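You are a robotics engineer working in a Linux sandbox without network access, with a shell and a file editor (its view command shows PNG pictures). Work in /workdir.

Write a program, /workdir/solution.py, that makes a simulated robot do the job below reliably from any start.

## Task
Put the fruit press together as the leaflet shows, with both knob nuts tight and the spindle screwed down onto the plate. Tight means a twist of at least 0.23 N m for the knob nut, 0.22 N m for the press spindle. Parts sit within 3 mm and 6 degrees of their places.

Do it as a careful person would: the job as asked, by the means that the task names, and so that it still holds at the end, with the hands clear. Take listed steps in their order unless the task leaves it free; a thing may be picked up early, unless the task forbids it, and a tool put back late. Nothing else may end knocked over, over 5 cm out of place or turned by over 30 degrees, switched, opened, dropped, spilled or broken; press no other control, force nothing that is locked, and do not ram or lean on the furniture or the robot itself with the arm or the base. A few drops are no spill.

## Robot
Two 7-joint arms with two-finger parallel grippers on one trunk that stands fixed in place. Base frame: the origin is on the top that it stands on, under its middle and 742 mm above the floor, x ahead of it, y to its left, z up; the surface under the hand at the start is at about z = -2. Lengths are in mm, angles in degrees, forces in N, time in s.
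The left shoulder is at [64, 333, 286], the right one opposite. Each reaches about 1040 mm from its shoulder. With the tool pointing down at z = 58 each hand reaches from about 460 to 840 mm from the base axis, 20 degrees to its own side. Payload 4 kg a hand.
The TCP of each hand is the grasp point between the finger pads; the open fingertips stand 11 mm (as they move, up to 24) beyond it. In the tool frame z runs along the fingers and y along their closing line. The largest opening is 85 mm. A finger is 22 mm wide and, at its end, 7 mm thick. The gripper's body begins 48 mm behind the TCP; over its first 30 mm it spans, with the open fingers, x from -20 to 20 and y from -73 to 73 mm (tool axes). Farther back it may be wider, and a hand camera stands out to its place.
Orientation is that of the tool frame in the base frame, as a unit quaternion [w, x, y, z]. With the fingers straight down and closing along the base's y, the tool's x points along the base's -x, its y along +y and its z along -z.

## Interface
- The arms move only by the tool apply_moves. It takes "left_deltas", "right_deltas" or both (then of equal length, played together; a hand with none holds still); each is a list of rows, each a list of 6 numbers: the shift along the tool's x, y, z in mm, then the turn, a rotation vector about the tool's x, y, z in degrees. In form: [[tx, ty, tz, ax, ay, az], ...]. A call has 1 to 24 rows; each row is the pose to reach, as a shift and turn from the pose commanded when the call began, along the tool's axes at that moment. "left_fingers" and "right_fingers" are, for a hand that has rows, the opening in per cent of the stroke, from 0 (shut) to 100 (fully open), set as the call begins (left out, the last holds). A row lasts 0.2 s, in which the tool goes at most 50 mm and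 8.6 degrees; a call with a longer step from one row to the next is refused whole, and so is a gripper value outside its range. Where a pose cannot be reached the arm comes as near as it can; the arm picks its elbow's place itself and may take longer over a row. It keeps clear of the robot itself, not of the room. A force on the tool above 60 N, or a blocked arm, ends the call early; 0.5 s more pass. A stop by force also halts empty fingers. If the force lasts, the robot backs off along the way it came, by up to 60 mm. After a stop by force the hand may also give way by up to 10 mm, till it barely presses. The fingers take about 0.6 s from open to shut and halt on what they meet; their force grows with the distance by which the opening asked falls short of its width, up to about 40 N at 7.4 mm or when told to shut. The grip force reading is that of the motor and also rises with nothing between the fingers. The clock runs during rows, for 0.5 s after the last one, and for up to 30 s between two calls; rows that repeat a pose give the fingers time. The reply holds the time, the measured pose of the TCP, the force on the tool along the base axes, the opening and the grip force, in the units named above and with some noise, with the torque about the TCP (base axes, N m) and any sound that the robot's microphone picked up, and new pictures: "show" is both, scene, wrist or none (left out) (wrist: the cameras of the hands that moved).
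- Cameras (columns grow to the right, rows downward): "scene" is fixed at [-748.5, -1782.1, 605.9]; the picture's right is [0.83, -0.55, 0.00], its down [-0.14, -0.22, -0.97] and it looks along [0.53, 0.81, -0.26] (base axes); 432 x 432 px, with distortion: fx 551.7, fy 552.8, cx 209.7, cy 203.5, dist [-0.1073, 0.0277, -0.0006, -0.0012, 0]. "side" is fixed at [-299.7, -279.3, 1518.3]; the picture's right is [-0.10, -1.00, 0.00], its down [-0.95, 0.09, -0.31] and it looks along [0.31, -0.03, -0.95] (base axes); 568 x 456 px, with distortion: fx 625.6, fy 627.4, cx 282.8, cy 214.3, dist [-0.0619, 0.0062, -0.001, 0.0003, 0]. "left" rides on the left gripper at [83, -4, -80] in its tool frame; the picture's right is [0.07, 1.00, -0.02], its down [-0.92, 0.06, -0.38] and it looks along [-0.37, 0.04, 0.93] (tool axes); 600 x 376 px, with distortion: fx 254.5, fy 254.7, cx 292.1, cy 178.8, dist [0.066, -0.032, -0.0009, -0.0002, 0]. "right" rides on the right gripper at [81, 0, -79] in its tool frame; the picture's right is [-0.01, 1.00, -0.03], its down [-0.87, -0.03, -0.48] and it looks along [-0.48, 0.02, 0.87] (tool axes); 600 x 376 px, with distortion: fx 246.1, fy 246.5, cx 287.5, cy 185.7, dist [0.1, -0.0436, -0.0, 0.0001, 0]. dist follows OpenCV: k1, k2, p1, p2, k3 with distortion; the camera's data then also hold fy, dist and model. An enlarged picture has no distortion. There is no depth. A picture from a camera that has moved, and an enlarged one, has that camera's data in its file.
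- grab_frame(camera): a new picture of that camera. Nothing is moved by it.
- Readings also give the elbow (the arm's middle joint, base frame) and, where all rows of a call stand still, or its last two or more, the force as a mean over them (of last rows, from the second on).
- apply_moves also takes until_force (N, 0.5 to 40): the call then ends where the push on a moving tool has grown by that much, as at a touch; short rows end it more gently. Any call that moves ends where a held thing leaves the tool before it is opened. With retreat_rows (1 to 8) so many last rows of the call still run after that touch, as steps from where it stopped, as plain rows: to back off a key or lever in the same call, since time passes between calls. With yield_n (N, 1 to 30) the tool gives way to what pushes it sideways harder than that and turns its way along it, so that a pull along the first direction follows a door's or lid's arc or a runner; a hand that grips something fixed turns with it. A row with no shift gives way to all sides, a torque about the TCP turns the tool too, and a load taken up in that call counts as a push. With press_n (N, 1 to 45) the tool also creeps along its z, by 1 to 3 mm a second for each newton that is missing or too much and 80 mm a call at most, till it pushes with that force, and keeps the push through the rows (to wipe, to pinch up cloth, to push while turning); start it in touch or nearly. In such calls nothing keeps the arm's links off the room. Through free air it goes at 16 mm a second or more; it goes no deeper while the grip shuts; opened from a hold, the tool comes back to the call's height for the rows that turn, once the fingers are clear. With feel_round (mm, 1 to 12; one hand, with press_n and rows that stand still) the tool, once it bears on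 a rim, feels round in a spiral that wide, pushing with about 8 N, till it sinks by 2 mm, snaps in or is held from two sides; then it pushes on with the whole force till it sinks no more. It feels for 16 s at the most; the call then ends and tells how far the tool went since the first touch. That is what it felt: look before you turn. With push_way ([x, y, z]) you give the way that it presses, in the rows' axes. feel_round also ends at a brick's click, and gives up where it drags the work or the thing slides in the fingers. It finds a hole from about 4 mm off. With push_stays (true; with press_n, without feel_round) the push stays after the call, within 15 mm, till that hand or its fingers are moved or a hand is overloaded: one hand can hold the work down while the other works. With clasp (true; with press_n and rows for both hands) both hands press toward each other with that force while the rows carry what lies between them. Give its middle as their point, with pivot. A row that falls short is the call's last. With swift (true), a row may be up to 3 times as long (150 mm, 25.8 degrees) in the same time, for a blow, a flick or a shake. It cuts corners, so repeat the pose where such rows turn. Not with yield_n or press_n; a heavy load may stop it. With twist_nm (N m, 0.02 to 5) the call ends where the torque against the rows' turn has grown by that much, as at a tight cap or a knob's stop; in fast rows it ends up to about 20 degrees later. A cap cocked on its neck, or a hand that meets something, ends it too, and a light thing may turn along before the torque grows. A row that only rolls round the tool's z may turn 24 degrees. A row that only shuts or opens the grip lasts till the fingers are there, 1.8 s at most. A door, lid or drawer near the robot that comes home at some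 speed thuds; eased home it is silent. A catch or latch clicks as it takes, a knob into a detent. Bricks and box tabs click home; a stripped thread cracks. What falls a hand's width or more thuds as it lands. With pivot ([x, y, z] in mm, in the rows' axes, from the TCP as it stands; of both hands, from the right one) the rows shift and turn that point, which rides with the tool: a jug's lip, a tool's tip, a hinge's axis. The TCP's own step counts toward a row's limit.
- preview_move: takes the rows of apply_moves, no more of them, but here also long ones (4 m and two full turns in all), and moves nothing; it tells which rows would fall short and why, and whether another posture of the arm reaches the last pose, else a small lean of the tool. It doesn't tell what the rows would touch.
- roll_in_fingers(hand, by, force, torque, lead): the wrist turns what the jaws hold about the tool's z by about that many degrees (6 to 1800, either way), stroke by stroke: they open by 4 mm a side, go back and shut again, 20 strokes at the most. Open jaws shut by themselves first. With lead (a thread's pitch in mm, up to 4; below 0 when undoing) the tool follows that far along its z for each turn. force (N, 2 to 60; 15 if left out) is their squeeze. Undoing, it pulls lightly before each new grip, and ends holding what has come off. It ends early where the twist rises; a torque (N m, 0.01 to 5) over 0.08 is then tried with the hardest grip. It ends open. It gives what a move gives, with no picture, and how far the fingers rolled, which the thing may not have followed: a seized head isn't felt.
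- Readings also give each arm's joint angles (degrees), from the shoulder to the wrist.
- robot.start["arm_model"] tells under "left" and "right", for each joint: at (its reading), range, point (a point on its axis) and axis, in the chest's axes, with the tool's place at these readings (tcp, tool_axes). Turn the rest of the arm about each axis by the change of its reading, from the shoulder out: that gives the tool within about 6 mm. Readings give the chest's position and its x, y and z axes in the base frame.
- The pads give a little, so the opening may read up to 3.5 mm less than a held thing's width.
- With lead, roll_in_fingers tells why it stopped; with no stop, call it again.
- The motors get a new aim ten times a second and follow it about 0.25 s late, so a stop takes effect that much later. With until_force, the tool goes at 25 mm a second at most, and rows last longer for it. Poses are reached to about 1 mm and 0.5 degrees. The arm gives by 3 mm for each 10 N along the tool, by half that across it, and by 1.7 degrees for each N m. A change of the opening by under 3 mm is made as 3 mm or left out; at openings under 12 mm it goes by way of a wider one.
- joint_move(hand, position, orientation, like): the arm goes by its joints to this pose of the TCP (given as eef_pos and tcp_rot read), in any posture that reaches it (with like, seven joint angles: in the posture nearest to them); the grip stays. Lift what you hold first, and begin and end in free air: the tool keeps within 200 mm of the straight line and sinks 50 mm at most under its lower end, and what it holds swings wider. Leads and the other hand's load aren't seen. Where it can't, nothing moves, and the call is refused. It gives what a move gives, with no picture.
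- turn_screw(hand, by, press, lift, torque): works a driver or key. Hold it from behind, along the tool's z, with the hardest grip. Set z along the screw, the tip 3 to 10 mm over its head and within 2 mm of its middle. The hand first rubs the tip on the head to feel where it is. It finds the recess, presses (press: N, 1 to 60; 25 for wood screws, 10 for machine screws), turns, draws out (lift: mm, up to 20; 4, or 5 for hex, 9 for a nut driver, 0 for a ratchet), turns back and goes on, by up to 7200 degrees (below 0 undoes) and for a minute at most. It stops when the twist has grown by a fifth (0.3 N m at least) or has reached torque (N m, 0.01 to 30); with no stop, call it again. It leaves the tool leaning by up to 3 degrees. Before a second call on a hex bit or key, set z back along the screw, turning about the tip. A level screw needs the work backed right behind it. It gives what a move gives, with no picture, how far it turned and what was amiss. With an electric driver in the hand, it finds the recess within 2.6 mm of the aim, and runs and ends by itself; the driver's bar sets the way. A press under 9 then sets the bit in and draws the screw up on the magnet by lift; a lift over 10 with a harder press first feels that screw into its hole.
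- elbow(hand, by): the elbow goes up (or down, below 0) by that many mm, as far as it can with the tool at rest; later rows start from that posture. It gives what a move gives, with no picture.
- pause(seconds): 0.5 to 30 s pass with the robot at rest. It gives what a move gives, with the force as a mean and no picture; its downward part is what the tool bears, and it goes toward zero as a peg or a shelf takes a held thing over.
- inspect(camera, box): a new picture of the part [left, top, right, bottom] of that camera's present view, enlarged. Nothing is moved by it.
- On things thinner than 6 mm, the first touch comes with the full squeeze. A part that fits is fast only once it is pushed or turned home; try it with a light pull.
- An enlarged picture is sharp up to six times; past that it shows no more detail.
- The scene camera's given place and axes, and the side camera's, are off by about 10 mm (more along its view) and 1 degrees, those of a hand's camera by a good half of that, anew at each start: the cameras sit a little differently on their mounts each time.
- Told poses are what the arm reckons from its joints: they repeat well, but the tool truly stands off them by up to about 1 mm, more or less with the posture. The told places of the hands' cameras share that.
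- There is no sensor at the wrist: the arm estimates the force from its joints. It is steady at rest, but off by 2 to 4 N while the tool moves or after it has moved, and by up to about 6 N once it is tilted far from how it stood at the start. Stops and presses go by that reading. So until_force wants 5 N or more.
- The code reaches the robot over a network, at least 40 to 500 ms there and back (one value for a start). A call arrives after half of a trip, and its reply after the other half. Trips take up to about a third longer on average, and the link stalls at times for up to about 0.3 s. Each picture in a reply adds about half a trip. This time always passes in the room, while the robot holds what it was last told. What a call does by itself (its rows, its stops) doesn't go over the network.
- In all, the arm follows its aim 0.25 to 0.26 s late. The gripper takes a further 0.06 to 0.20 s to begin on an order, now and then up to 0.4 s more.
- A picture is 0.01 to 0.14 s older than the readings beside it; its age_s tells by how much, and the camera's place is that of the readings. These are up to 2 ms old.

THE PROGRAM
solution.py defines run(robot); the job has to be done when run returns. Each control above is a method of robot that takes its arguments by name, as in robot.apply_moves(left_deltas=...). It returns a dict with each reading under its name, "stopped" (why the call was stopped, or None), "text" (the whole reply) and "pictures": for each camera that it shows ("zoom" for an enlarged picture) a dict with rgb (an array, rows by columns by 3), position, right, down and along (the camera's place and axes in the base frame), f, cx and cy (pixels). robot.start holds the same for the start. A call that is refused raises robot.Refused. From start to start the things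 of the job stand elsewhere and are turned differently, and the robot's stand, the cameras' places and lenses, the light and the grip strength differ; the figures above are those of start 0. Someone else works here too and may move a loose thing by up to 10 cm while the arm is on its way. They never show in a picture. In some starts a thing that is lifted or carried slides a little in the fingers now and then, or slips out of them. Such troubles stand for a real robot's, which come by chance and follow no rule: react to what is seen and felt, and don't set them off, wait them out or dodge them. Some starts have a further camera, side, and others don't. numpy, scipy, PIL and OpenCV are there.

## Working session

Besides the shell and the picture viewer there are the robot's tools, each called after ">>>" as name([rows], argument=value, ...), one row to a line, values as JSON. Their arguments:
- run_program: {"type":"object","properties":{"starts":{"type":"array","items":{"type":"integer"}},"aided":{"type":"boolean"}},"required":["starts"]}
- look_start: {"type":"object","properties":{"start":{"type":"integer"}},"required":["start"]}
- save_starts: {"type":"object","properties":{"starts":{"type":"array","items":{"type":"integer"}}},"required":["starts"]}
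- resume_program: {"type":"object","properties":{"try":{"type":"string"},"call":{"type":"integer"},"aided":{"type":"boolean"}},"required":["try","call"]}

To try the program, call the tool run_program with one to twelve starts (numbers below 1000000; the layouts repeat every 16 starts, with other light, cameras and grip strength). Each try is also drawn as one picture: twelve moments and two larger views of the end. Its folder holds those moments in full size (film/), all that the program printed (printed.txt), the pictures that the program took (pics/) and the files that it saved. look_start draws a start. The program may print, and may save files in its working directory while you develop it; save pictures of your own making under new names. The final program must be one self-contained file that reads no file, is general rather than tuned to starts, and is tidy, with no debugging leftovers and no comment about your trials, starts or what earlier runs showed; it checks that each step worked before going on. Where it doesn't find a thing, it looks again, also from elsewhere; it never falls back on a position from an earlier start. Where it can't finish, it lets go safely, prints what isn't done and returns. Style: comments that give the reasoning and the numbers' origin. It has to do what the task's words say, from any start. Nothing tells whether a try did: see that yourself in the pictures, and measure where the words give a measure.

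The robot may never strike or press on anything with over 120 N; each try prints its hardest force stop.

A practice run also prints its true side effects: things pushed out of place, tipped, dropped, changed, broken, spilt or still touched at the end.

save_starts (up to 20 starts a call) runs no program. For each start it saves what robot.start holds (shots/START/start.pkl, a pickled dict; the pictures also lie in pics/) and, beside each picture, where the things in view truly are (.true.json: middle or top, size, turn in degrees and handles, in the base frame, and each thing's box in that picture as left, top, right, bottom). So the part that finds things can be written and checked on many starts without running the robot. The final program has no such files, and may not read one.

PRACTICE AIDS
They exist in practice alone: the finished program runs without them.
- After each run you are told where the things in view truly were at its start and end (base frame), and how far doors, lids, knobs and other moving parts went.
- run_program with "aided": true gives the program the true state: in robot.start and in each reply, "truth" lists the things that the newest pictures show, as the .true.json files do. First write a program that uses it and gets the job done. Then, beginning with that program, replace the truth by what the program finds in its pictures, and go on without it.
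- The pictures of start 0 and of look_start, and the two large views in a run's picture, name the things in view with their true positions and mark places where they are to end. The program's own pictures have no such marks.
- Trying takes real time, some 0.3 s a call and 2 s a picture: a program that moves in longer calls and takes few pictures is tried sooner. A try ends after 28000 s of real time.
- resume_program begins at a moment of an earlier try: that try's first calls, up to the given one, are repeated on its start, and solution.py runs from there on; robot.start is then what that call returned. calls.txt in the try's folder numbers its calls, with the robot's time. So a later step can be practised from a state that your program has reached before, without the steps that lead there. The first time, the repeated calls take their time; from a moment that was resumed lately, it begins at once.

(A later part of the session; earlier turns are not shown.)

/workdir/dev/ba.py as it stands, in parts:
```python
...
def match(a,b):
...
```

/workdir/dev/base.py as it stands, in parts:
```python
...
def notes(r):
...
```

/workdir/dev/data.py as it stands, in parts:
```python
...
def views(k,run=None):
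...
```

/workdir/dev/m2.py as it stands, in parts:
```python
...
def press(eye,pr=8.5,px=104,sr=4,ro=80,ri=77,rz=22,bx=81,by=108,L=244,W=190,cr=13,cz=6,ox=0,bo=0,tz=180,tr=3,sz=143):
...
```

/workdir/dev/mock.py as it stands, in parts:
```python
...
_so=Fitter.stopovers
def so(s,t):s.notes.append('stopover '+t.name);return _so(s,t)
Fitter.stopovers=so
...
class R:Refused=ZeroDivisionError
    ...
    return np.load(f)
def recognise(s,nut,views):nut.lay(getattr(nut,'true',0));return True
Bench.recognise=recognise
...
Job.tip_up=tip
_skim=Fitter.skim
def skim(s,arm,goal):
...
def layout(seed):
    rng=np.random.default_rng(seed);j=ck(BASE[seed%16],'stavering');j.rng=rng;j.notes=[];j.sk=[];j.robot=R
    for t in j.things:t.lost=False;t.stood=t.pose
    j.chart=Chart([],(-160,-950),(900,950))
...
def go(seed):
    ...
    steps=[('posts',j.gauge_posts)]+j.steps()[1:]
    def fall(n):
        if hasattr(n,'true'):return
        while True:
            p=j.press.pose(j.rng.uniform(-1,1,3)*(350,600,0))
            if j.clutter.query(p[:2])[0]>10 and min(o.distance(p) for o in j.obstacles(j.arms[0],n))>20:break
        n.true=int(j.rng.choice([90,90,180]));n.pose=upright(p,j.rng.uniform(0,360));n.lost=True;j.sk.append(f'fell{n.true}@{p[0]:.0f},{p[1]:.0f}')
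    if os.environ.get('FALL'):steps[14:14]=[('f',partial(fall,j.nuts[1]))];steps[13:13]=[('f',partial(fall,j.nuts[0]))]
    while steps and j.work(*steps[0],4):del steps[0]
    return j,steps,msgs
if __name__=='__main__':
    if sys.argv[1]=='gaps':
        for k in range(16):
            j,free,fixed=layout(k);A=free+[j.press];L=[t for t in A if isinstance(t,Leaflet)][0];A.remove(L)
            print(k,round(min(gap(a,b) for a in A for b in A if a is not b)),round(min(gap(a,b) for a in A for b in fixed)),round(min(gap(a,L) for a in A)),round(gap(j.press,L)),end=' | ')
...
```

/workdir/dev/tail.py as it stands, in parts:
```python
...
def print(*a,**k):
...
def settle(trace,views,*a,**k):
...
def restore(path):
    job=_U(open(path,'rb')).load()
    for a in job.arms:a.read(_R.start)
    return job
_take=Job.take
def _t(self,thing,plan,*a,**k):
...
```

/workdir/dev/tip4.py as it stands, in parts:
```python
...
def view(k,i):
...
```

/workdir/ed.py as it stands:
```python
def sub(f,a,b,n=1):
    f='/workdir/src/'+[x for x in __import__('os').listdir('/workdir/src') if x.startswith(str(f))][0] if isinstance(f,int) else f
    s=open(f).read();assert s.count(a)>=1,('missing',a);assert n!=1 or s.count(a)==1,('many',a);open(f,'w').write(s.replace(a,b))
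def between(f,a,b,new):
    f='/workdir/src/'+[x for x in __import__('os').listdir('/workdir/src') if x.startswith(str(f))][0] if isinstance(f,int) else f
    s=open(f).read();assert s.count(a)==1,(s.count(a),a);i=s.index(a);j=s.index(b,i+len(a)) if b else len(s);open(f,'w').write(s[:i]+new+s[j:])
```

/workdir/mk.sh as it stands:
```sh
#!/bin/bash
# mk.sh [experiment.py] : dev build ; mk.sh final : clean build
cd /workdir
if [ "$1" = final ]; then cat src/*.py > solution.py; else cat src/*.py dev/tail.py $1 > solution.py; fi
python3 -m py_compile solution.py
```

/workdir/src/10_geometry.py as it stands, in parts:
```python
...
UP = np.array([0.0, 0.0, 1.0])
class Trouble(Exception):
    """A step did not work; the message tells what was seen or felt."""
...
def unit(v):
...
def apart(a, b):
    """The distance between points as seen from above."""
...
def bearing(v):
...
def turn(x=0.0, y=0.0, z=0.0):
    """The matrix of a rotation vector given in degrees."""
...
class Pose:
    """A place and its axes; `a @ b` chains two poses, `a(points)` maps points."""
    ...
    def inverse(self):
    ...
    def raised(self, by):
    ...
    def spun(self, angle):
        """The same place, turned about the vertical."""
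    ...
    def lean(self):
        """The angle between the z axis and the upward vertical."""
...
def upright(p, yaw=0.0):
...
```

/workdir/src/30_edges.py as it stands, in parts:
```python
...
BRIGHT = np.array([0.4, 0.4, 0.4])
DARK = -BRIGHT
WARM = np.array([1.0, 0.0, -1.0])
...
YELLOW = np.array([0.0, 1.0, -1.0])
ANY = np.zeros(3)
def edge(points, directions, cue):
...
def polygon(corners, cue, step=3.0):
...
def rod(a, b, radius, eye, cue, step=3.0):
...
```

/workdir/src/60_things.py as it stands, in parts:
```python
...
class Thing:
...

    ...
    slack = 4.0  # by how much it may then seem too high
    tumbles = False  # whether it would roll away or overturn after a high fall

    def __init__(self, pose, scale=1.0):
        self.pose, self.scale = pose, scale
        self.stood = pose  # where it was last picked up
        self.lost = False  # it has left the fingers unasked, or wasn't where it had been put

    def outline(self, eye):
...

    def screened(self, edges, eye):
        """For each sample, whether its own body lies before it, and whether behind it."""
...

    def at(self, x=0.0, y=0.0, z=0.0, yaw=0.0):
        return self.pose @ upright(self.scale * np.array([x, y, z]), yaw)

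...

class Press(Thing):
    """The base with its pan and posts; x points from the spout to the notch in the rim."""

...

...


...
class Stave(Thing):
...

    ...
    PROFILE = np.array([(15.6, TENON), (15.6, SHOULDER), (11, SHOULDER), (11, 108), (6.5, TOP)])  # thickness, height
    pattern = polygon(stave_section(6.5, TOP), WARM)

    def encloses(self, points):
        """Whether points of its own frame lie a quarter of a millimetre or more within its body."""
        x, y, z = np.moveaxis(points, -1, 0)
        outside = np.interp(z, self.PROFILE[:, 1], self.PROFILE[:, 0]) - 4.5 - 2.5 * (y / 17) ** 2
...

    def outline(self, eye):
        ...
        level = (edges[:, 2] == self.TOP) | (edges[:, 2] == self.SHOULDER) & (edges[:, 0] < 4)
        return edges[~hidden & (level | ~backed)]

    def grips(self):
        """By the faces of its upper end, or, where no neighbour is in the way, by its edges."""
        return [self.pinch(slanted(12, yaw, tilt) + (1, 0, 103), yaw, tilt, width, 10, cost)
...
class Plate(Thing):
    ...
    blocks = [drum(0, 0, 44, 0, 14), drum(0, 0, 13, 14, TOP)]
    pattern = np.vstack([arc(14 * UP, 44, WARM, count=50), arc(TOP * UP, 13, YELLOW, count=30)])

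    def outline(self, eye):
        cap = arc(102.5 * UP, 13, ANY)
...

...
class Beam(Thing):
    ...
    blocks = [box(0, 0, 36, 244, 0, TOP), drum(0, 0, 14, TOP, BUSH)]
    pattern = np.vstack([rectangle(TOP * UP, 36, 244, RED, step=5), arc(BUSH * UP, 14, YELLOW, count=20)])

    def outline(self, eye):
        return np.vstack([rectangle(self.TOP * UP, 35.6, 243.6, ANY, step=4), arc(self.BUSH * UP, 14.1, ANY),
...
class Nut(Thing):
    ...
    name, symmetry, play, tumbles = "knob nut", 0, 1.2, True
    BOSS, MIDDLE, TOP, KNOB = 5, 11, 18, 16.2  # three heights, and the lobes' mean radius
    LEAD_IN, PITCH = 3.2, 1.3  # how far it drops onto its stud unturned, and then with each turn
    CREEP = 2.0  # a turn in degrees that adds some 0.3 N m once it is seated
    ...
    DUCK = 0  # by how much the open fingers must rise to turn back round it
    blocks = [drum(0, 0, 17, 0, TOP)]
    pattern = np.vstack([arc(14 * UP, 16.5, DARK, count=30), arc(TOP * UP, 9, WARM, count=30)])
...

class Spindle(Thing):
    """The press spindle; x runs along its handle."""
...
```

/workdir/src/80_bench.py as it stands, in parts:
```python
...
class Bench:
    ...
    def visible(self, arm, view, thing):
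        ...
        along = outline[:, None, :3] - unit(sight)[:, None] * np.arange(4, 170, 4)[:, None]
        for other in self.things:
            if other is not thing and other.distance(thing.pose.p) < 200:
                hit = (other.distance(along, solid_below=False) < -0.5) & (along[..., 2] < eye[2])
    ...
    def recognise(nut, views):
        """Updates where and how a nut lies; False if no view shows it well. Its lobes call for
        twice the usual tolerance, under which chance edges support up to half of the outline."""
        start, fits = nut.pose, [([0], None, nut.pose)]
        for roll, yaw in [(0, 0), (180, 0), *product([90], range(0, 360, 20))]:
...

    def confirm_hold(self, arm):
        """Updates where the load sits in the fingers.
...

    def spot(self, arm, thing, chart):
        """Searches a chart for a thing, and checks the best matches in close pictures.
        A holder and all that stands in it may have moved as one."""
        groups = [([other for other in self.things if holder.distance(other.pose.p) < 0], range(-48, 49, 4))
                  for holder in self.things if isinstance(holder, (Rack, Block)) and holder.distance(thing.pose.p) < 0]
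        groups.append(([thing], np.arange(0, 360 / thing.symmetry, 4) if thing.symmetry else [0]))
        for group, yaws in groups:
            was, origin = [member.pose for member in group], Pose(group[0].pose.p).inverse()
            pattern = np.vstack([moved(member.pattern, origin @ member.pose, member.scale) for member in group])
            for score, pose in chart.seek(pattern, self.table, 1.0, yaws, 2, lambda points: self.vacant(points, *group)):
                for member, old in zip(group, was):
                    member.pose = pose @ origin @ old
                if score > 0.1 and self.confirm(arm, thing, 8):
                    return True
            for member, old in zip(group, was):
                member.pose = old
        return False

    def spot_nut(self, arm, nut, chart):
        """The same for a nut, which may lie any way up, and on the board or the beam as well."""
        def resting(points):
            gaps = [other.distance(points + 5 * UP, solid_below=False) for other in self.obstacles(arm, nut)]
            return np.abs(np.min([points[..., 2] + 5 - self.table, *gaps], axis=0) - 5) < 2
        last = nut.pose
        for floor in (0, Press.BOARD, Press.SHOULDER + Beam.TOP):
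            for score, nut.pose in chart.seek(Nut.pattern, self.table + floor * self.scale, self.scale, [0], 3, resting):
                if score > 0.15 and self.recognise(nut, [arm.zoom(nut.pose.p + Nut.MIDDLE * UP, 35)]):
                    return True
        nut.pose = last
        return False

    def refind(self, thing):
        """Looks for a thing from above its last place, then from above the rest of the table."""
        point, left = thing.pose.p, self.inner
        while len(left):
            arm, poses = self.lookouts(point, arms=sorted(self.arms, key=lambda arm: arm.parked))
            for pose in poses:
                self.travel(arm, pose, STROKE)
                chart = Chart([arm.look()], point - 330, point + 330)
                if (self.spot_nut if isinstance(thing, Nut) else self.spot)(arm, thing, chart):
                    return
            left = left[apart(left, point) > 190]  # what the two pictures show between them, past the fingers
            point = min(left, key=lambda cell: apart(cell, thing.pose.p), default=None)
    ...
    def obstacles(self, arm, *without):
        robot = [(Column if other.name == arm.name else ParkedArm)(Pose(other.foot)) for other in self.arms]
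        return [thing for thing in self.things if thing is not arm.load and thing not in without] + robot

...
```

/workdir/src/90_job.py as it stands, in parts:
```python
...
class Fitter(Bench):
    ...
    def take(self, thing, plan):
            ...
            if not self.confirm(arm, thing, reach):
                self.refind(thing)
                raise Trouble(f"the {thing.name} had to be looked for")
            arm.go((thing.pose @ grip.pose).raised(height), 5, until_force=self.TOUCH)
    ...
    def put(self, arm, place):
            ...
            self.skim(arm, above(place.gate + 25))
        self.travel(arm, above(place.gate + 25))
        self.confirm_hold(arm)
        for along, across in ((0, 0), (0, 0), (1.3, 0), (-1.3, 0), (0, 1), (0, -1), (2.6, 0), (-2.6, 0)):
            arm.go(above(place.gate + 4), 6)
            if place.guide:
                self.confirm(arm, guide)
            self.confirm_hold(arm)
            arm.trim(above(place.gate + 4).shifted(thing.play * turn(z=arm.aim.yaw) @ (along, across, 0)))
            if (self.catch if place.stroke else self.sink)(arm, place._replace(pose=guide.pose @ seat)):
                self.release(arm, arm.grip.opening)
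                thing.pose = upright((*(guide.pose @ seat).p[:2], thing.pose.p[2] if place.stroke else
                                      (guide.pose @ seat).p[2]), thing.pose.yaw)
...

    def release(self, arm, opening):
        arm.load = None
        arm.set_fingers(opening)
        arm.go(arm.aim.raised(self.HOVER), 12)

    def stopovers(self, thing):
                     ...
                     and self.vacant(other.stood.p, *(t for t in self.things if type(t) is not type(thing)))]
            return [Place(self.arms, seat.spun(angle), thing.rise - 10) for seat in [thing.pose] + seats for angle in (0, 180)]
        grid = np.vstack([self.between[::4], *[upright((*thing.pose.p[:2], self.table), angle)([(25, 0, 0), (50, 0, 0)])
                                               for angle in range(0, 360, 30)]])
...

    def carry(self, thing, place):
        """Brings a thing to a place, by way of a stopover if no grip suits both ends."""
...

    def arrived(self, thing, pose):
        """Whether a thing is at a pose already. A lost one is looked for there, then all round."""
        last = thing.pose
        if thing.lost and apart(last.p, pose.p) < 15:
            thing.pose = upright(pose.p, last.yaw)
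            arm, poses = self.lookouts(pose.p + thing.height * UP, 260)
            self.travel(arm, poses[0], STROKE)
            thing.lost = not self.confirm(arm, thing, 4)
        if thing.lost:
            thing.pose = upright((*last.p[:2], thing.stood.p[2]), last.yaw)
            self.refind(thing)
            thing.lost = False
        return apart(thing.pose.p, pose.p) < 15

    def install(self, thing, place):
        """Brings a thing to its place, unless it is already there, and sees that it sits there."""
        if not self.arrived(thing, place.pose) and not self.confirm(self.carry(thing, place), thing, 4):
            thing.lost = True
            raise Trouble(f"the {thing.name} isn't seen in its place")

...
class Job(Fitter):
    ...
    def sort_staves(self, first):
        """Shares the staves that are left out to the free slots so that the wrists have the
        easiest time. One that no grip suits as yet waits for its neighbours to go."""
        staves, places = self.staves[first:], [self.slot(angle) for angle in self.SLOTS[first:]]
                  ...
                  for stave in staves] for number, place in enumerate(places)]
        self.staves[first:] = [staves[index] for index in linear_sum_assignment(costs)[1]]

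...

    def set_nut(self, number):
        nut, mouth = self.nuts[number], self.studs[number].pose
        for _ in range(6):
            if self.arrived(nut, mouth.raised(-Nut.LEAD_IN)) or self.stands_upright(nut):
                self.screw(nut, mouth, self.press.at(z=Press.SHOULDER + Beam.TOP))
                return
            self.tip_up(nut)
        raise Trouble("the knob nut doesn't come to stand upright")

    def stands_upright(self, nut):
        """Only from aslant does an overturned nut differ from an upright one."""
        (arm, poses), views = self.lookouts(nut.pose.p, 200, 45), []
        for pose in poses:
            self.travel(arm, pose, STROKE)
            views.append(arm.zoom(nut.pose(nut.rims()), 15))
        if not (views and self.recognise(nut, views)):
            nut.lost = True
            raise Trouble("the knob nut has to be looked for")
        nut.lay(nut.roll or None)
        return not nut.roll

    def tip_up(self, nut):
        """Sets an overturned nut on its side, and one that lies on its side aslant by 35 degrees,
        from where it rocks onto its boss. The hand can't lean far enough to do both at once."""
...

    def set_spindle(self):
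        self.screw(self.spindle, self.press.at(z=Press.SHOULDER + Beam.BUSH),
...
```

View /workdir/v/a.png

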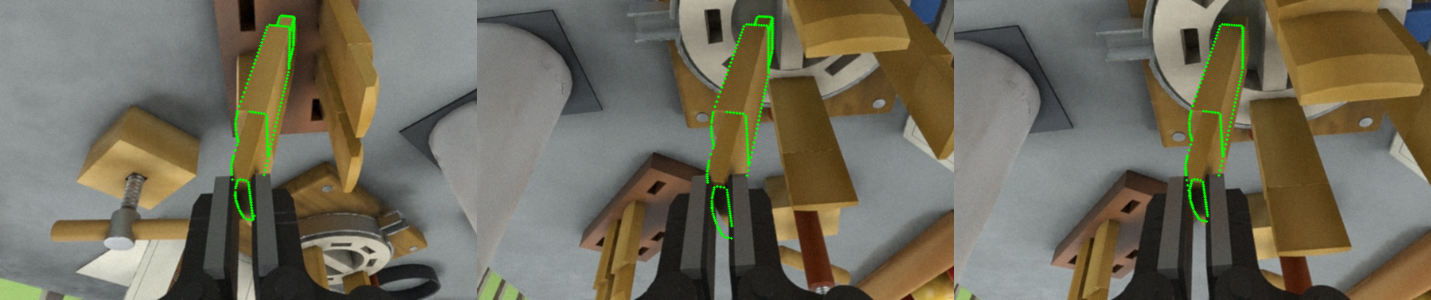

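```bash
cd /workdir && diff -rq src src_bak3 && echo same && ls runs | tail -2 && cat dev/n3.py | head -50
```

```text
same
072_start47
072_start48
from grab import *
I=[]
for i,d in enumerate(held('press spindle',['051','057'])):
    b,a=bench(d);th=d['thing'];X=a.pose.R[:,0];E=[]
    for k,s in {'+x4':4*X,'-x4':-4*X,'+x2':2*X,'dn6':-6*UP}.items():
        th.pose=d['pose'].shifted(-s);b.confirm_hold(a);E.append((apart(th.pose.p,d['pose'].p),th.pose))
    if max(e for e,_ in E)>2:
        print(d['run'],d['n'],round(180-a.pose.lean),round(d['seen'],2),np.round([e for e,_ in E],1))
        th.pose=max(E,key=lambda e:e[0])[1];f=f'/workdir/v/s{len(I)}.png';cv2.imwrite(f,draw(d['view'],b.visible(a,d['view'],th)));I.append(f)
os.system('python3 ../mont.py ../v/a.png 3 1 '+' '.join(I[:6]))
```

```bash
cd /workdir && cat > e.py <<'E'
from ed import *
# ---- things
sub(60,'''    tumbles = False  # whether it would roll away or overturn after a high fall
''','''    tumbles = False  # whether it would roll away or overturn after a high fall
    rests = {}  # each turn about its y axis with which it can lie, and one from which it sinks onto its next face
    handles = ()  # where it is then taken: a point between the pads, their closing line, and the width
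''')
between(60,'''    def screened(self, edges, eye):''','''    def at(self''','''    def body(self, eye):
        """The same from any side, which takes all of its silhouette."""
        return np.vstack([self.silhouette(eye, ANY), self.outline(eye)])

    def silhouette(self, eye, cue):
        """The edges of its blocks that have its body on one side only."""
        parts = []
        for x, y, a, b, radius, *heights in self.blocks:
            ends = [np.array([x, y, z]) for z in heights]
            if radius:
                parts += [rod(*ends, radius, eye, cue, 2), *[arc(end, radius, cue, count=50) for end in ends]]
            else:
                parts.append(solid([end + [(a, b, 0), (-a, b, 0), (-a, -b, 0), (a, -b, 0)] for end in ends], eye, 2))
        points, along = np.split(np.vstack(parts)[:, :6], 2, axis=1)
        aside = 1.5 * unit(np.cross(eye - points, along))
        left, right = (np.any(self.screened(points + way * aside, eye), axis=0) for way in (1, -1))
        return edge(points, np.where(left[:, None], along, -along), cue)[left != right]

    def encloses(self, points):
        """Whether points of its own frame lie a quarter of a millimetre or more within its body."""
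        return self.distance(self.pose(self.scale * points), solid_below=False) < -0.25

    def screened(self, edges, eye):
        """For each sample, whether its own body lies before it, and whether behind it."""
        sight = unit(eye - edges[:, :3])[:, None] * np.arange(1, 60)[:, None]
        return [self.encloses(edges[:, None, :3] + way * sight).any(1) for way in (1, -1)]

    def rolled(self, roll):
        """Where its frame goes when it is turned by that much about its middle and touches the table."""
        turned = Pose(R=turn(y=roll)) @ Pose(-self.height / 2 * UP)
        return turned.raised(-turned(self.rims())[:, 2].min())

    @lru_cache(maxsize=None)
    def lying(self, roll):
        return Fallen(self, roll)

''')
sub(60,'''class Press(Thing):''','''class Fallen(Thing):
    """Stands in for a thing that lies turned by `roll`; unlike the thing's frame, this one is upright."""

    def __init__(self, thing, roll):
        super().__init__(thing.pose, thing.scale)
        self.thing, self.roll, self.symmetry = thing, roll, 1 if roll % 180 else thing.symmetry
        self.name, self.play, self.slack = thing.name, thing.play, thing.slack
        self.lie = Pose(thing.rolled(roll).p / thing.scale, turn(y=roll))
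        rims = self.lie(thing.rims() / thing.scale).reshape(len(thing.blocks), -1, 3)
        self.blocks = [box(*(low + high)[:2] / 2, *(high - low)[:2], low[2], high[2]) for low, high in zip(rims.min(1), rims.max(1))]
        self.pattern = moved(thing.silhouette(self.lie.inverse()(2000 * UP), thing.pattern[0, 6:]), self.lie)
        self.pattern[:, 2] = 6 * np.round(self.pattern[:, 2] / 6)  # each height takes a plane of the chart

    def outline(self, eye):
        eye = self.lie.inverse()(eye)
        edges = self.thing.body(eye)
        return moved(edges[~self.thing.screened(edges, eye)[0]], self.lie)

    def grips(self):
        """With the hand leaning far, and the fingertips' lowest corner at least 3 mm off the table."""
        grips = []
        for (point, closing, width), side, tilt in product(self.thing.handles, (90, -90), range(-60, 61, 10)):
            (x, y, z), closing = self.lie(point), self.lie.R @ closing
            if abs(closing[2]) < 0.1:
                yaw = bearing(closing) + side
                grips.append(self.pinch(slanted(11, yaw, tilt) + (x, y, max(z, 13.7 + abs(tilt) / 8)), yaw, tilt, width, 16))
        return [grip for grip in grips if (self.distance((self.pose @ grip.pose)(PALM[:, :3])) > PALM[:, 3] + 8).all()]


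class Press(Thing):''')
sub(60,'''    pattern = polygon(stave_section(6.5, TOP), WARM)

    def encloses(self, points):
        """Whether points of its own frame lie a quarter of a millimetre or more within its body."""
''','''    pattern = polygon(stave_section(6.5, TOP), WARM)
    rests, handles = {90: 0, -90: 0}, [((2, 0, 72), (0, 1, 0), 34)]

    def encloses(self, points):
''')
sub(60,'''        return edges[~hidden & (level | ~backed)]
''','''        return edges[~hidden & (level | ~backed)]

    body = outline
''')
sub(60,'''arc(TOP * UP, 13, YELLOW, count=30)])
''','''arc(TOP * UP, 13, YELLOW, count=30)])
    rests, handles = {109: 30}, [(80 * UP, (0, 1, 0), 26)]  # on the rims of disc and cap
''')
sub(60,'''arc(BUSH * UP, 14, YELLOW, count=20)])
''','''arc(BUSH * UP, 14, YELLOW, count=20)])
    rests, handles = {90: 42}, [((-17, y, 12), UP, 24) for y in (-35, 35)]  # it balances at 54 degrees
''')
between(60,'''    BOSS, MIDDLE, TOP, KNOB = 5''','''    LEAD_IN, PITCH = 3.2''','''    BOSS, TOP = 5, 18
''')
between(60,'''    blocks = [drum(0, 0, 17, 0, TOP)]''','''class Spindle''','''    blocks = [drum(0, 0, 9, 0, TOP), drum(0, 0, 16.2, BOSS, 17.2)]  # the lobes' mean radius, up to their bevel
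    pattern = np.vstack([arc(14 * UP, 16.5, DARK, count=30), arc(TOP * UP, 9, WARM, count=30)])
    rests, handles = {180: 90, 90: 35}, [(11 * UP, (0, 1, 0), 33), (9 * UP, UP, TOP)]

    def outline(self, eye):
        """The brass alone gives its place best."""
        return np.vstack([arc(self.TOP * UP, 9.05, BRIGHT + WARM / 2), arc(self.TOP * UP, 4.26, ANY, count=18)])

    def body(self, eye):
        knob = self.silhouette(eye, DARK)
        return np.vstack([knob[np.hypot(*knob.T[:2]) > 10], self.outline(eye), arc(0 * UP, 9, ANY),
                          arc(0 * UP, 5, ANY, count=18), rod(0 * UP, self.BOSS * UP, 9, eye, ANY, 1)])

    def grips(self):
        """A lowered camera sees the brass ring almost edge on, so that is a last resort."""
        return [self.pinch(slanted(6, yaw, tilt) + (10 + abs(tilt) / 7) * UP, yaw, tilt, 33, 14, min(tilt, 0) ** 2 / 250)
                for yaw in range(0, 360, 20) for tilt in range(-40, 51, 10)]


''')
# ---- bench
sub(80,'''            if other is not thing and other.distance(thing.pose.p) < 200:''','''            if other is not thing and not other.lost and other.distance(thing.pose.p) < 200:''')
between(80,'''        """Updates where and how a nut lies;''','''    def confirm_hold''','''        """Updates a nut's place and gives the stand-in for how it lies, or None if no view shows it well.
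        Its lobes call for twice the usual tolerance, under which chance edges support up to half of it."""
        fits = [([0], None, nut.pose)]
        for roll, yaw in [(0, 0), (180, 0), *product([90], range(0, 360, 20))]:
            form, pose = nut.lying(roll), upright(nut.pose.p, yaw)
            for reach in (18, 8, 3):  # its outline changes as it turns
                sights = {view: form.outline(pose.inverse()(view.eye.p) / nut.scale) for view in views}
                x, supports = settle(lambda x, view: moved(sights[view], pose @ upright(x[:3], x[3]), nut.scale),
                                     views, (reach, reach, 0.5, 6), reach, 0.6)
                pose = pose @ upright(x[:3], x[3])
            fits.append(([weakest(view, moved(sights[view], pose), support) for view, support in zip(views, supports)], form, pose))
        _, form, nut.pose = max(fits, key=lambda fit: sum(fit[0]) * (max(fit[0]) > 0.65))
        print('nut', [np.round(s, 2).tolist() for s, r, _ in fits[1:3] + [max(fits[3:], key=lambda fit: sum(fit[0]))]], nut.pose.p, round(nut.pose.yaw), form and form.roll)
        if form:
            form.pose = nut.pose
        return form

''')
between(80,'''    def spot(self, arm, thing, chart):''','''    def spot_nut''','''    def spot(self, arm, thing, chart):
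        """Searches a chart for a thing, and checks the best matches in close pictures. Gives the
        thing, or its stand-in if it has fallen over, or None."""
        if self.spot_holder(arm, thing, chart):
            return thing
        last, matches = thing.pose, []
        for form in [thing, *map(thing.lying, thing.rests)]:
            yaws = np.arange(0, 360 / form.symmetry, 4) if form.symmetry else [0]
            matches += [(*match, form) for match in chart.seek(form.pattern, self.table, self.scale, yaws, 2,
                                                               lambda points: self.vacant(points, thing))]
        fits = [(self.SEEN, last, None)]
        for score, pose, form in matches:
            if score > max(0.1, 0.7 * max(match[0] for match in matches)):
                form.pose = pose
                pose, seen = self.measure(arm, form, (4, 4, 0.5, 0, 0, 4 * bool(form.symmetry)), 8)
                print('spot', form.name, getattr(form, 'roll', None), round(score, 2), round(seen, 2))
                fits.append((seen, pose, form))
        _, thing.pose, form = max(fits, key=lambda fit: fit[0])
        if form:
            form.pose = thing.pose
        return form

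    def spot_holder(self, arm, thing, chart):
        """Whether a thing is found in its holder, which may have moved with all that stands in it."""
        for holder in self.things:
            if isinstance(holder, (Rack, Block)) and holder.distance(thing.pose.p) < 0:
                group = {other: other.pose for other in self.things if holder.distance(other.pose.p) < 0}
                origin = Pose(holder.pose.p).inverse()
                pattern = np.vstack([moved(member.pattern, origin @ member.pose, member.scale) for member in group])
                for score, pose in chart.seek(pattern, self.table, 1.0, range(-48, 49, 4), 2,
                                              lambda points: self.vacant(points, *group)):
                    for member, old in group.items():
                        member.pose = pose @ origin @ old
                    if score > 0.1 and self.confirm(arm, thing, 8):
                        return True
                for member, old in group.items():
                    member.pose = old
        return False

''')
sub(80,'''"""The same for a nut, which may lie any way up, and on the board or the beam as well."""''','''"""Gives a nut if it is found, any way up: it may lie on the board or the beam as well."""''')
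sub(80,'''nut.pose.p + Nut.MIDDLE * UP, 35)]):
                    return True
        nut.pose = last
        return False''','''nut.pose.p + nut.height / 2 * UP, 35)]):
                    return nut
        nut.pose = last
        return None''')
sub(80,'''"""Looks for a thing from above its last place, then from above the rest of the table."""''','''"""Spots a thing from above its last place, or else from above the rest of the table."""''')
sub(80,'''                if (self.spot_nut if isinstance(thing, Nut) else self.spot)(arm, thing, chart):
                    return
''','''                found = (self.spot_nut if isinstance(thing, Nut) else self.spot)(arm, thing, chart)
                if found:
                    return found
''')
sub(80,'''if thing is not arm.load and thing not in without] + robot''','''if thing not in (arm.load, *without) and not thing.lost] + robot''')
# ---- job
sub(90,'''                self.refind(thing)
                raise Trouble(f"the {thing.name} had to be looked for")''','''                thing.lost = True
                raise Trouble(f"the {thing.name} has to be looked for")''')
sub(90,'''                self.release(arm, arm.grip.opening)
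                thing.pose = upright(''','''                self.release(arm, arm.grip.opening, 25 * isinstance(thing, Fallen))
                thing.pose = upright(''')
sub(90,'''    def release(self, arm, opening):
        arm.load = None
        arm.set_fingers(opening)
''','''    def release(self, arm, opening, back=0):
        """Opens the fingers and lifts them off; from under a leaning thing they are first drawn back."""
        arm.load = None
        arm.set_fingers(opening)
        if back:
            arm.go(arm.aim @ Pose(-back * UP), 5)
''')
sub(90,'''            return [Place(self.arms, seat.spun(angle), thing.rise - 10) for seat in [thing.pose] + seats for angle in (0, 180)]''',
'''            return [Place(self.arms, seat.spun(angle), thing.rise - 10)
                    for seat in [thing.pose] * (not thing.lost) + seats for angle in (0, 180)]''')
between(90,'''    def carry(self, thing, place):''','''    def install(self''','''    def detour(self, thing, place):
        """The first stopover by way of which a thing can get to a place, or None."""
        double = copy(thing)
        for stopover in self.stopovers(thing):
            double.pose = stopover.pose
            if self.choose(double, place) and self.choose(thing, stopover):
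                return stopover
        return None

    def carry(self, thing, place):
        """Brings a thing to a place, by way of a stopover if no grip suits both ends."""
        plan = self.choose(thing, place)
        stopover = not plan and self.detour(thing, place)
        if stopover:
            self.carry(thing, stopover)
            plan = self.choose(thing, place)
        if not plan:
            raise Trouble(f"no grip on the {thing.name} suits its place")
        self.take(thing, plan)
        self.put(plan.arm, place._replace(pose=plan.goal))
        return plan.arm

    def tip_up(self, fallen, goal):
        """Turns a fallen thing onto its next face, or a stave into its slot or the rack."""
        thing = fallen.thing
        thing.lost, lean = True, thing.rolled(thing.rests[fallen.roll]) @ thing.rolled(fallen.roll).inverse()
        places = self.stopovers(fallen)
        if isinstance(thing, Stave):
            places = [Place(self.arms, goal, thing.rise - 10), *self.stopovers(thing)]
        for feasible, place in product((self.choose, self.detour), places):
            fallen.pose = fallen.pose.spun(0 if fallen.symmetry else 50)  # a round one may be tipped any way
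            if feasible(fallen, place._replace(pose=place.pose @ lean)):
                self.carry(fallen, place._replace(pose=place.pose @ lean))
                thing.pose = place.pose
                return
        raise Trouble(f"no grip would stand the {thing.name} up")

    def arrived(self, thing, goal):
        """Whether a thing is at its goal already. A lost one is looked for there, then all round,
        and is stood up if it has fallen over."""
        for _ in range(4):
            last = thing.pose
            if thing.lost and apart(last.p, goal.p) < 15:
                thing.pose = upright(goal.p, last.yaw)
                arm, poses = self.lookouts(goal.p + thing.height * UP, 260)
                self.travel(arm, poses[0], STROKE)
                thing.lost = not self.confirm(arm, thing, 4)
            if thing.lost:
                thing.pose = upright((*last.p[:2], thing.stood.p[2]), last.yaw)
                found = self.refind(thing)
                thing.lost = found is not thing
            if not thing.lost:
                return apart(thing.pose.p, goal.p) < 15
            self.tip_up(found, goal)
        raise Trouble(f"the {thing.name} doesn't come to stand upright")

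''')
between(90,'''    def set_nut(self, number):''','''    def set_spindle''','''    def set_nut(self, number):
        nut, mouth = self.nuts[number], self.studs[number].pose
        for _ in range(6):
            fallen = not self.arrived(nut, mouth.raised(-Nut.LEAD_IN)) and self.overturned(nut)
            if not fallen:
                self.screw(nut, mouth, self.press.at(z=Press.SHOULDER + Beam.TOP))
                return
            self.tip_up(fallen, mouth)
        raise Trouble("the knob nut doesn't come to stand upright")

    def overturned(self, nut):
        """The stand-in for a nut that doesn't stand upright, or None. That shows only from aslant."""
        (arm, poses), views = self.lookouts(nut.pose.p, 200, 45), []
        for pose in poses:
            self.travel(arm, pose, STROKE)
            views.append(arm.zoom(nut.pose(nut.rims()), 15))
        form = views and self.recognise(nut, views)
        if not form:
            nut.lost = True
            raise Trouble("the knob nut has to be looked for")
        return form if form.roll else None

''')
E
python3 e.py && ./mk.sh && grep -n "MIDDLE\|KNOB\|\.lay(" src/*.py; cat dev/d4.py | head -30; ls runs | grep "^06[2-7]" | tr '\n' ' '
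```

```text
from data import *
from truth import things
for k in map(int,sys.argv[1:]):
    V=views(k);D=pickle.load(open(f'det{k}.pkl','rb'));s=D['s'];z=D['z'];t0=time.time()
    TH=[Ring(upright(D['ring'][0][:3],D['ring'][0][3]),s),Press(upright(D['press'][0][:3],D['press'][0][3]),s),Beam(upright(D['beam'][0][:3],D['beam'][0][3]+90),s)]
    TT=things(f'../shots/{k}');print('==',k,[(t['foot_top_z'][0],round(t['size'][0]/244,3)) for t in TT if 'beam' in t['name']],end=' ')
    for t in TH:
        W=sorted([v for v in V if v.contains(v.project(t.pose.p),20)],key=lambda v:np.linalg.norm(v.eye.p-t.pose.p))[:14]
        O={v:t.outline(t.pose.inverse()(v.eye.p)/s) for v in W}
        x,sup=settle(lambda x,v:moved(O[v],t.pose@Pose(x[:3],turn(z=x[3])),s+x[4]),W,[3,3,3,3,.02],8,0.6)
        print(t.name[:5],round(z+x[2],1),round(s+x[4],3),round(np.nanmean(np.concatenate(sup)),2),end=' | ')
        if t is TH[1]:z1,s1=z+x[2],s+x[4]
    print(round(time.time()-t0));C=Chart(V,(-160,-950),(860,950))
    for K,n,yaws,sc in((Hoop,'hoop',[0],[s1]),(Block,'spindle',range(0,90,6),[s1]),(Leaflet,'leaflet',TH[1].pose.yaw+np.arange(-24,25,2),[.94,.98,1.02,1.06])):
        F,q=max(((C.seek(K.pattern,z1,q,yaws,3),q) for q in sc),key=lambda a:a[0][0][0]);tr=np.array([t['centre'][:2] for t in TT if t['name'].endswith(n)])
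        print('  ',n,round(q,2),' '.join(f"{a:.2f}({np.linalg.norm(tr-b.p[:2],axis=1).min():.0f})" if len(tr) else f"{a:.2f}({b.p[0]:.0f},{b.p[1]:.0f},{b.yaw:.0f})" for a,b in F),end=' | ')
    print()
062_start0 062_start12 062_start2 062_start3 063_start2 064_start27 065_start2 066_start27 067_start27 
```

```bash
cd /workdir && cat > e.py <<'E'
from ed import *
sub(90,'''        self.travel(arm, above(place.gate + 25))
        self.confirm_hold(arm)
        for along, across in ((0, 0), (0, 0), (1.3, 0), (-1.3, 0), (0, 1), (0, -1), (2.6, 0), (-2.6, 0)):
''','''        self.travel(arm, above(place.gate + 25))
        self.confirm_hold(arm)
        for along, across in ((0, 0), (0, 0), (1.3, 0), (-1.3, 0), (0, 1), (0, -1), (2.6, 0), (-2.6, 0)):
            if isinstance(thing, Stave) and arm.opening < arm.grip.width - 2.5:  # the pads account for 1 mm
                self.lay_down(arm)
                raise Trouble("the stave had slid till it hung by its bevel")
''')
sub(90,'''    def arrived(self, thing, goal):''','''    def lay_down(self, arm):
        """Stands the load on the bare table, with room to sink onto its side."""
        thing = arm.load
        foot = Pose(thing.rolled(90).p * (1, 1, 0) + 40 * UP, turn(y=10)) @ arm.hold.inverse()
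        poses = [place.pose @ foot for place in self.stopovers(Fallen(thing, 90))]
        self.travel(arm, self.handiest(arm, poses, arm.opening, touched=[thing]))
        self.let_go()
        thing.lost = True

    def arrived(self, thing, goal):''')
f='/workdir/dev/mock.py'
between(f,'def recognise(s,nut,views)','_skim=Fitter.skim','''def form(t):
    f=t.lying(getattr(t,'true',0));f.pose=t.pose=upright((*t.pose.p[:2],t.floor),t.pose.yaw) if f.roll else t.pose;return f
Bench.recognise=lambda s,nut,views:form(nut)
Bench.spot=lambda s,arm,t,c:form(t) if getattr(t,'true',0) else t
Bench.spot_nut=lambda s,arm,t,c:t
Arm.look=lambda a:a.first
_tip=Job.tip_up
def tip(s,f,g):
    s.notes.append('tip');_tip(s,f,g);t=f.thing;t.true=90*(t.true==180)
    if apart(t.pose.p,g.p)<5:s.notes.append('direct')
Job.tip_up=tip
''')
between(f,'    def fall(n):','    while steps and j.work','''    def fall(n):
        if isinstance(n,int):j.sort_staves(n);j.sk.append(f'n{n}');n=j.staves[n]
        n.true=int(j.rng.choice(list(n.rests)));f=n.lying(n.true);n.floor=j.table
        while True:
            p=j.press.pose.p+j.rng.uniform()*(n.pose.p-j.press.pose.p)*(1,1,0)+j.rng.normal(size=3)*(1,1,0)*(150 if isinstance(n,Nut) else 70)
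            P=upright(p,j.rng.uniform(0,360))
            if j.clutter.query(p[:2])[0]>10 and min(o.distance(P(np.vstack([f.rims(),f.rims()/2]))).min() for o in j.obstacles(j.arms[0],n))>1:break
        n.pose=P;n.lost=True;j.sk.append(f'fell{n.true}@{p[0]:.0f},{p[1]:.0f}')
    K=os.environ.get('FALL')
    if K:
        n=int(j.rng.integers(8));i,t={'n':(13,j.nuts[0]),'p':(11,j.plate),'b':(12,j.beam),'s':(2+n,n)}[K]
        steps=steps[:i]+[('f',partial(fall,t)),steps[i]]
''')
E
python3 e.py && ./mk.sh && grep -h -A1 "fingers': 0.0" runs/072*/log.txt | grep -o " op [0-9.]* " | awk '$2>6 && $2<12{print $2}' | sort -n | uniq -c | tr '\n' ' '; cd dev && (FALL=p timeout 500 python3 mock.py 0 16 2 > o1.txt 2>&1 & FALL=s timeout 500 python3 mock.py 0 16 1 > o2.txt 2>&1; wait); cut -c1-220 o1.txt o2.txt
```

```text
     14 9.5      42 9.7      16 9.9      16 10.0      16 10.4 0 ok 26 {'tip': 1, 'stopover pressing plate': 1} 
2 ok 48 {'tip': 1, 'stopover pressing plate': 1} 
4 ok 27 {'tip': 1, 'stopover pressing plate': 1} 
6 ok 35 {'tip': 1, 'stopover pressing plate': 1} 
8 ok 29 {'tip': 1, 'stopover pressing plate': 1} 
10 ok 21 {'tip': 1, 'stopover pressing plate': 1} 
12 ok 28 {'tip': 1, 'stopover pressing plate': 1, 'helper': 1} 
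14 ok 26 {'tip': 1, 'stopover pressing plate': 1} 
0 ok 49 {'tip': 1, 'stopover stave': 5, 'stave cost 27': 1} 
```

```bash
cd /workdir/dev && cat > z2.py <<'E'
from mock import *
# for each stave number: which destinations can take a fallen stave at all
for seed in range(*map(int,sys.argv[1:])):
    j,_,_=layout(seed);j.gauge_posts();j.set_ring();out=[]
    for n in range(8):
        j.sort_staves(n);t=j.staves[n];was=t.pose;t.lost=True;t.pose=Pose((2000,0,0));o=''
        for roll in (90,-90):
            f=t.lying(roll);lean=t.rolled(0)@t.rolled(roll).inverse();a=j.arms[0];ob=j.obstacles(a)
            G_=[g for g in f.grips() if 180-g.pose.lean<55]
            ok=[sum(j.effort(a,p.pose@lean@g.pose,g.opening,70,ob)<np.inf for g in G_) for p in [j.slot(j.SLOTS[n])]+j.stopovers(t)]
            o+=f'{ok[0]}+{sum(ok[1:])}/'
        out.append(o[:-1]);t.lost=False;t.pose=was;j.set_stave(n)
    print(seed,*out,flush=True)
E
(python3 z2.py 0 16 4 > o1.txt 2>&1 & python3 z2.py 1 16 4 > o2.txt 2>&1; wait); cat o1.txt o2.txt
```

```text
0 0+0/0+0 0+0/4+0 0+0/2+0 0+6/0+6 0+6/0+6 0+11/0+11 0+21/0+20 0+31/0+30
4 0+0/0+0 0+0/2+0 0+0/7+0 0+10/0+10 0+11/0+11 0+11/0+11 0+48/0+50 0+95/0+98
8 0+0/0+0 0+0/8+0 0+0/3+0 0+1/0+1 0+1/0+1 0+1/0+1 0+6/0+6 0+11/0+9
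12 0+0/1+0 0+0/5+0 0+0/6+0 0+0/0+0 0+2/0+2 0+8/0+8 0+44/0+46 0+84/0+83
1 0+0/0+0 0+0/6+0 0+0/8+0 0+0/0+0 0+0/0+0 0+0/0+0 0+18/0+18 0+30/0+30
5 0+0/0+0 0+0/4+0 0+0/4+0 0+0/0+1 0+8/0+7 0+10/0+9 0+10/0+10 0+35/0+34
9 0+0/0+0 0+0/4+0 0+0/0+0 0+0/0+0 0+0/0+0 0+0/0+0 0+7/0+9 0+33/0+32
13 0+0/0+0 0+0/4+0 0+0/1+0 0+0/0+0 0+0/0+0 0+0/0+0 0+4/0+4 0+9/0+9
```

```bash
cd /workdir && cat > e.py <<'E'
from ed import *
sub(60,'''or wasn't where it had been put
''','''or wasn't where it should have been
        self.fallen = None  # its stand-in while it doesn't stand upright
''')
sub(60,'''[((2, 0, 72), (0, 1, 0), 34)]''','''[((2, 0, z), (0, 1, 0), 34) for z in (35, 75)]''')
sub(80,'''        for other in self.things:
            if other is not thing and not other.lost and other.distance(thing.pose.p) < 200:''','''        for other in self.things:
            if not (other is thing or other.lost or other.fallen) and other.distance(thing.pose.p) < 200:''')
between(80,'''        """Updates a nut's place and gives''','''        fits = [([0], None''','''        """Updates where and how a nut lies; False if no view shows it well. Its lobes call for
        twice the usual tolerance, under which chance edges support up to half of the outline."""
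''')
between(80,'''        _, form, nut.pose = max(fits''','''    def confirm_hold''','''        _, form, pose = max(fits, key=lambda fit: sum(fit[0]) * (max(fit[0]) > 0.65))
        print('nut', [np.round(s, 2).tolist() for s, r, _ in fits[1:3] + [max(fits[3:], key=lambda fit: sum(fit[0]))]], pose.p, round(pose.yaw), form and form.roll)
        if form:
            nut.found(pose, form.roll)
        return bool(form)

    def examine(self, nut):
        """Only from aslant does an overturned nut differ from an upright one."""
        (arm, poses), views = self.lookouts(nut.pose.p, 200, 45), []
        for pose in poses:
            self.travel(arm, pose, STROKE)
            views.append(arm.zoom(nut.pose(nut.rims()), 15))
        if not (views and self.recognise(nut, views)):
            nut.lost = True
            raise Trouble("the knob nut has to be looked for")

''')
sub(60,'''    @lru_cache(maxsize=None)
    def lying(self, roll):
        return Fallen(self, roll)
''','''    @lru_cache(maxsize=None)
    def lying(self, roll):
        return Fallen(self, roll)

    def found(self, pose, roll):
        self.pose, self.lost, self.fallen = pose, False, self.lying(roll) if roll else None
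        if roll:
            self.fallen.pose = pose
''')
between(80,'''    def spot(self, arm, thing, chart):''','''    def spot_holder''','''    def spot(self, arm, thing, chart):
        """Searches a chart for a thing, standing or lying, and checks the best matches in close pictures."""
        last, matches, fits = thing.pose, [], []
        for roll in (0, *thing.rests):
            form = thing.lying(roll) if roll else thing
            yaws = np.arange(0, 360 / form.symmetry, 4) if form.symmetry else [0]
            matches += [(*match, form, roll) for match in chart.seek(form.pattern, self.table, self.scale, yaws, 2,
                                                                     lambda points: self.vacant(points, thing))]
        for score, pose, form, roll in matches:
            if score > max(0.1, 0.7 * max(match[0] for match in matches)):
                form.pose = pose
                pose, seen = self.measure(arm, form, (4, 4, 0.5, 0, 0, 4 * bool(form.symmetry)), 8)
                print('spot', form.name, roll, round(score, 2), round(seen, 2))
                fits += [(seen, pose, roll)] * (seen > self.SEEN)
        thing.pose = last
        if fits:
            thing.found(*max(fits, key=lambda fit: fit[0])[1:])

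''')
sub(80,'''"""Whether a thing is found in its holder, which may have moved with all that stands in it."""''','''"""The same for a thing in a holder, which may have moved with all that stands in it."""''')
sub(80,'''                    if score > 0.1 and self.confirm(arm, thing, 8):
                        return True
                for member, old in group.items():
                    member.pose = old
        return False
''','''                    if score > 0.1 and self.confirm(arm, thing, 8):
                        thing.found(thing.pose, 0)
                        return
                for member, old in group.items():
                    member.pose = old
''')
sub(80,'''"""Gives a nut if it is found, any way up: it may lie on the board or the beam as well."""''','''"""The same for a nut, which may lie on the board or the beam as well."""''')
sub(80,'''                    return nut
        nut.pose = last
        return None''','''                    self.examine(nut)
                    return
        nut.pose = last''')
sub(80,'''"""Spots a thing from above its last place, or else from above the rest of the table."""
        point, left = thing.pose.p, self.inner
''','''"""Looks for a thing from above its last place, then from above the rest of the table."""
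        point, left, thing.lost, thing.fallen = thing.pose.p, self.inner, True, None
''')
sub(80,'''                found = (self.spot_nut if isinstance(thing, Nut) else self.spot)(arm, thing, chart)
                if found:
                    return found
''','''                for spot in (self.spot_nut,) if isinstance(thing, Nut) else (self.spot_holder, self.spot):
                    spot(arm, thing, chart)
                    if not thing.lost:
                        return
''')
sub(80,'''        return [thing for thing in self.things if thing not in (arm.load, *without) and not thing.lost] + robot''',
'''        forms = [thing.fallen or thing for thing in self.things]
        return [form for form in forms if form not in (arm.load, *without)] + robot''')
between(90,'''    def carry(self, thing, place):''','''        plan = self.choose(thing, place)
        stopover''','''    def carry(self, thing, place):
        """Brings a thing to a place, by way of a stopover if no grip suits both ends."""
        self.stand_up(thing)
''')
between(90,'''    def tip_up(self, fallen, goal):''','''    def lay_down''','''    def stand_up(self, thing):
        for _ in range(5):
            if not thing.fallen:
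                return
            self.tip_up(thing)
            self.refind(thing)
        raise Trouble(f"the {thing.name} doesn't come to stand upright")

    def tip_up(self, thing):
        """Turns a fallen thing onto its next face. The hand can't lean far enough to lay it down on
        that, so all but a stave are let go aslant."""
        fallen, thing.lost = thing.fallen, True
        lean = thing.rolled(thing.rests[fallen.roll]) @ thing.rolled(fallen.roll).inverse()
        for feasible, place in product((self.choose, self.detour), self.stopovers(thing if isinstance(thing, Stave) else fallen)):
            fallen.pose = fallen.pose.spun(0 if fallen.symmetry else 50)  # a round one may be tipped any way
            if feasible(fallen, place._replace(pose=place.pose @ lean)):
                self.carry(fallen, place._replace(pose=place.pose @ lean))
                thing.pose = place.pose
                return
        raise Trouble(f"no grip would stand the {thing.name} up")

''')
between(90,'''    def arrived(self, thing, goal):''','''    def install(self''','''    def arrived(self, thing, pose):
        """Whether a thing is at a pose already. A lost one is looked for there, then all round."""
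        last = thing.pose
        if thing.lost and apart(last.p, pose.p) < 15:
            thing.pose = upright(pose.p, last.yaw)
            arm, poses = self.lookouts(pose.p + thing.height * UP, 260)
            self.travel(arm, poses[0], STROKE)
            thing.lost = not self.confirm(arm, thing, 4)
        if thing.lost:
            thing.pose = upright((*last.p[:2], thing.stood.p[2]), last.yaw)
            self.refind(thing)
        return apart(thing.pose.p, pose.p) < 15

''')
between(90,'''    def set_nut(self, number):''','''    def set_spindle''','''    def set_nut(self, number):
        nut, mouth = self.nuts[number], self.studs[number].pose
        if not self.arrived(nut, mouth.raised(-Nut.LEAD_IN)):
            self.examine(nut)
        self.screw(nut, mouth, self.press.at(z=Press.SHOULDER + Beam.TOP))

''')
between(90,'''        easiest time. One that no grip suits''','''        self.staves[first:] =''','''        easiest time. One that no grip suits as yet waits for its neighbours to go, and a fallen
        one for room in the rack."""
        staves, places = self.staves[first:], [self.slot(angle) for angle in self.SLOTS[first:]]
        ghosts = [Stave(place.pose, self.scale) for place in places]
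        costs = [[1000 - 100 * number if stave.fallen else
                  min([plan.cost for plan in self.plans(stave, place, ghosts[:number])], default=500 - 20 * number)
                  for stave in staves] for number, place in enumerate(places)]
''')
f='/workdir/dev/mock.py'
between(f,'def form(t):','_skim=Fitter.skim','''def form(t):
    r=getattr(t,'true',0);t.found(upright((*t.pose.p[:2],t.floor),t.pose.yaw) if r else t.pose,r);return True
Bench.recognise=lambda s,nut,views:form(nut)
Bench.spot=Bench.spot_nut=Bench.spot_holder=lambda s,arm,t,c:form(t)
Arm.look=lambda a:a.first
_tip=Job.tip_up
def tip(s,t):
    s.notes.append('tip');_tip(s,t);t.true=90*(t.true==180)
Job.tip_up=tip
_de=Job.detour
def de(s,t,p):s.notes.append('detour');return _de(s,t,p)
Job.detour=de
''')
sub(f,"s.notes.append('stopover '+t.name);","")
sub(f,"t.lost=False;t.stood","t.lost=False;t.fallen=None;t.stood")
sub(f,"partial(fall,t)),steps[i]]","partial(fall,t))]+steps[i:max(i+1,10)]")
sub('/workdir/dev/tail.py',"    for a in job.arms:a.read(_R.start)\n","    for a in job.arms:a.read(_R.start)\n    for t in job.things:t.__dict__.setdefault('fallen',None)\n")
E
python3 e.py && ./mk.sh && cd dev && (FALL=b timeout 560 python3 mock.py 0 16 1 > o1.txt 2>&1 & FALL=s timeout 560 python3 mock.py 0 16 1 > o2.txt 2>&1; wait); cut -c1-220 o1.txt o2.txt
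```

```text
0 ok 25 {'tip': 1} 
1 ok 35 {'tip': 1} 
2 ok 58 {'tip': 1, 'helper': 1, 'cross beam cost 31': 1} 
3 ok 32 {'tip': 1} 
0 ok 32 {'tip': 1, 'detour': 2} 
1 ok 80 {'tip': 1, 'detour': 3, 'helper': 1} 
2 ok 36 {'tip': 1} 
```

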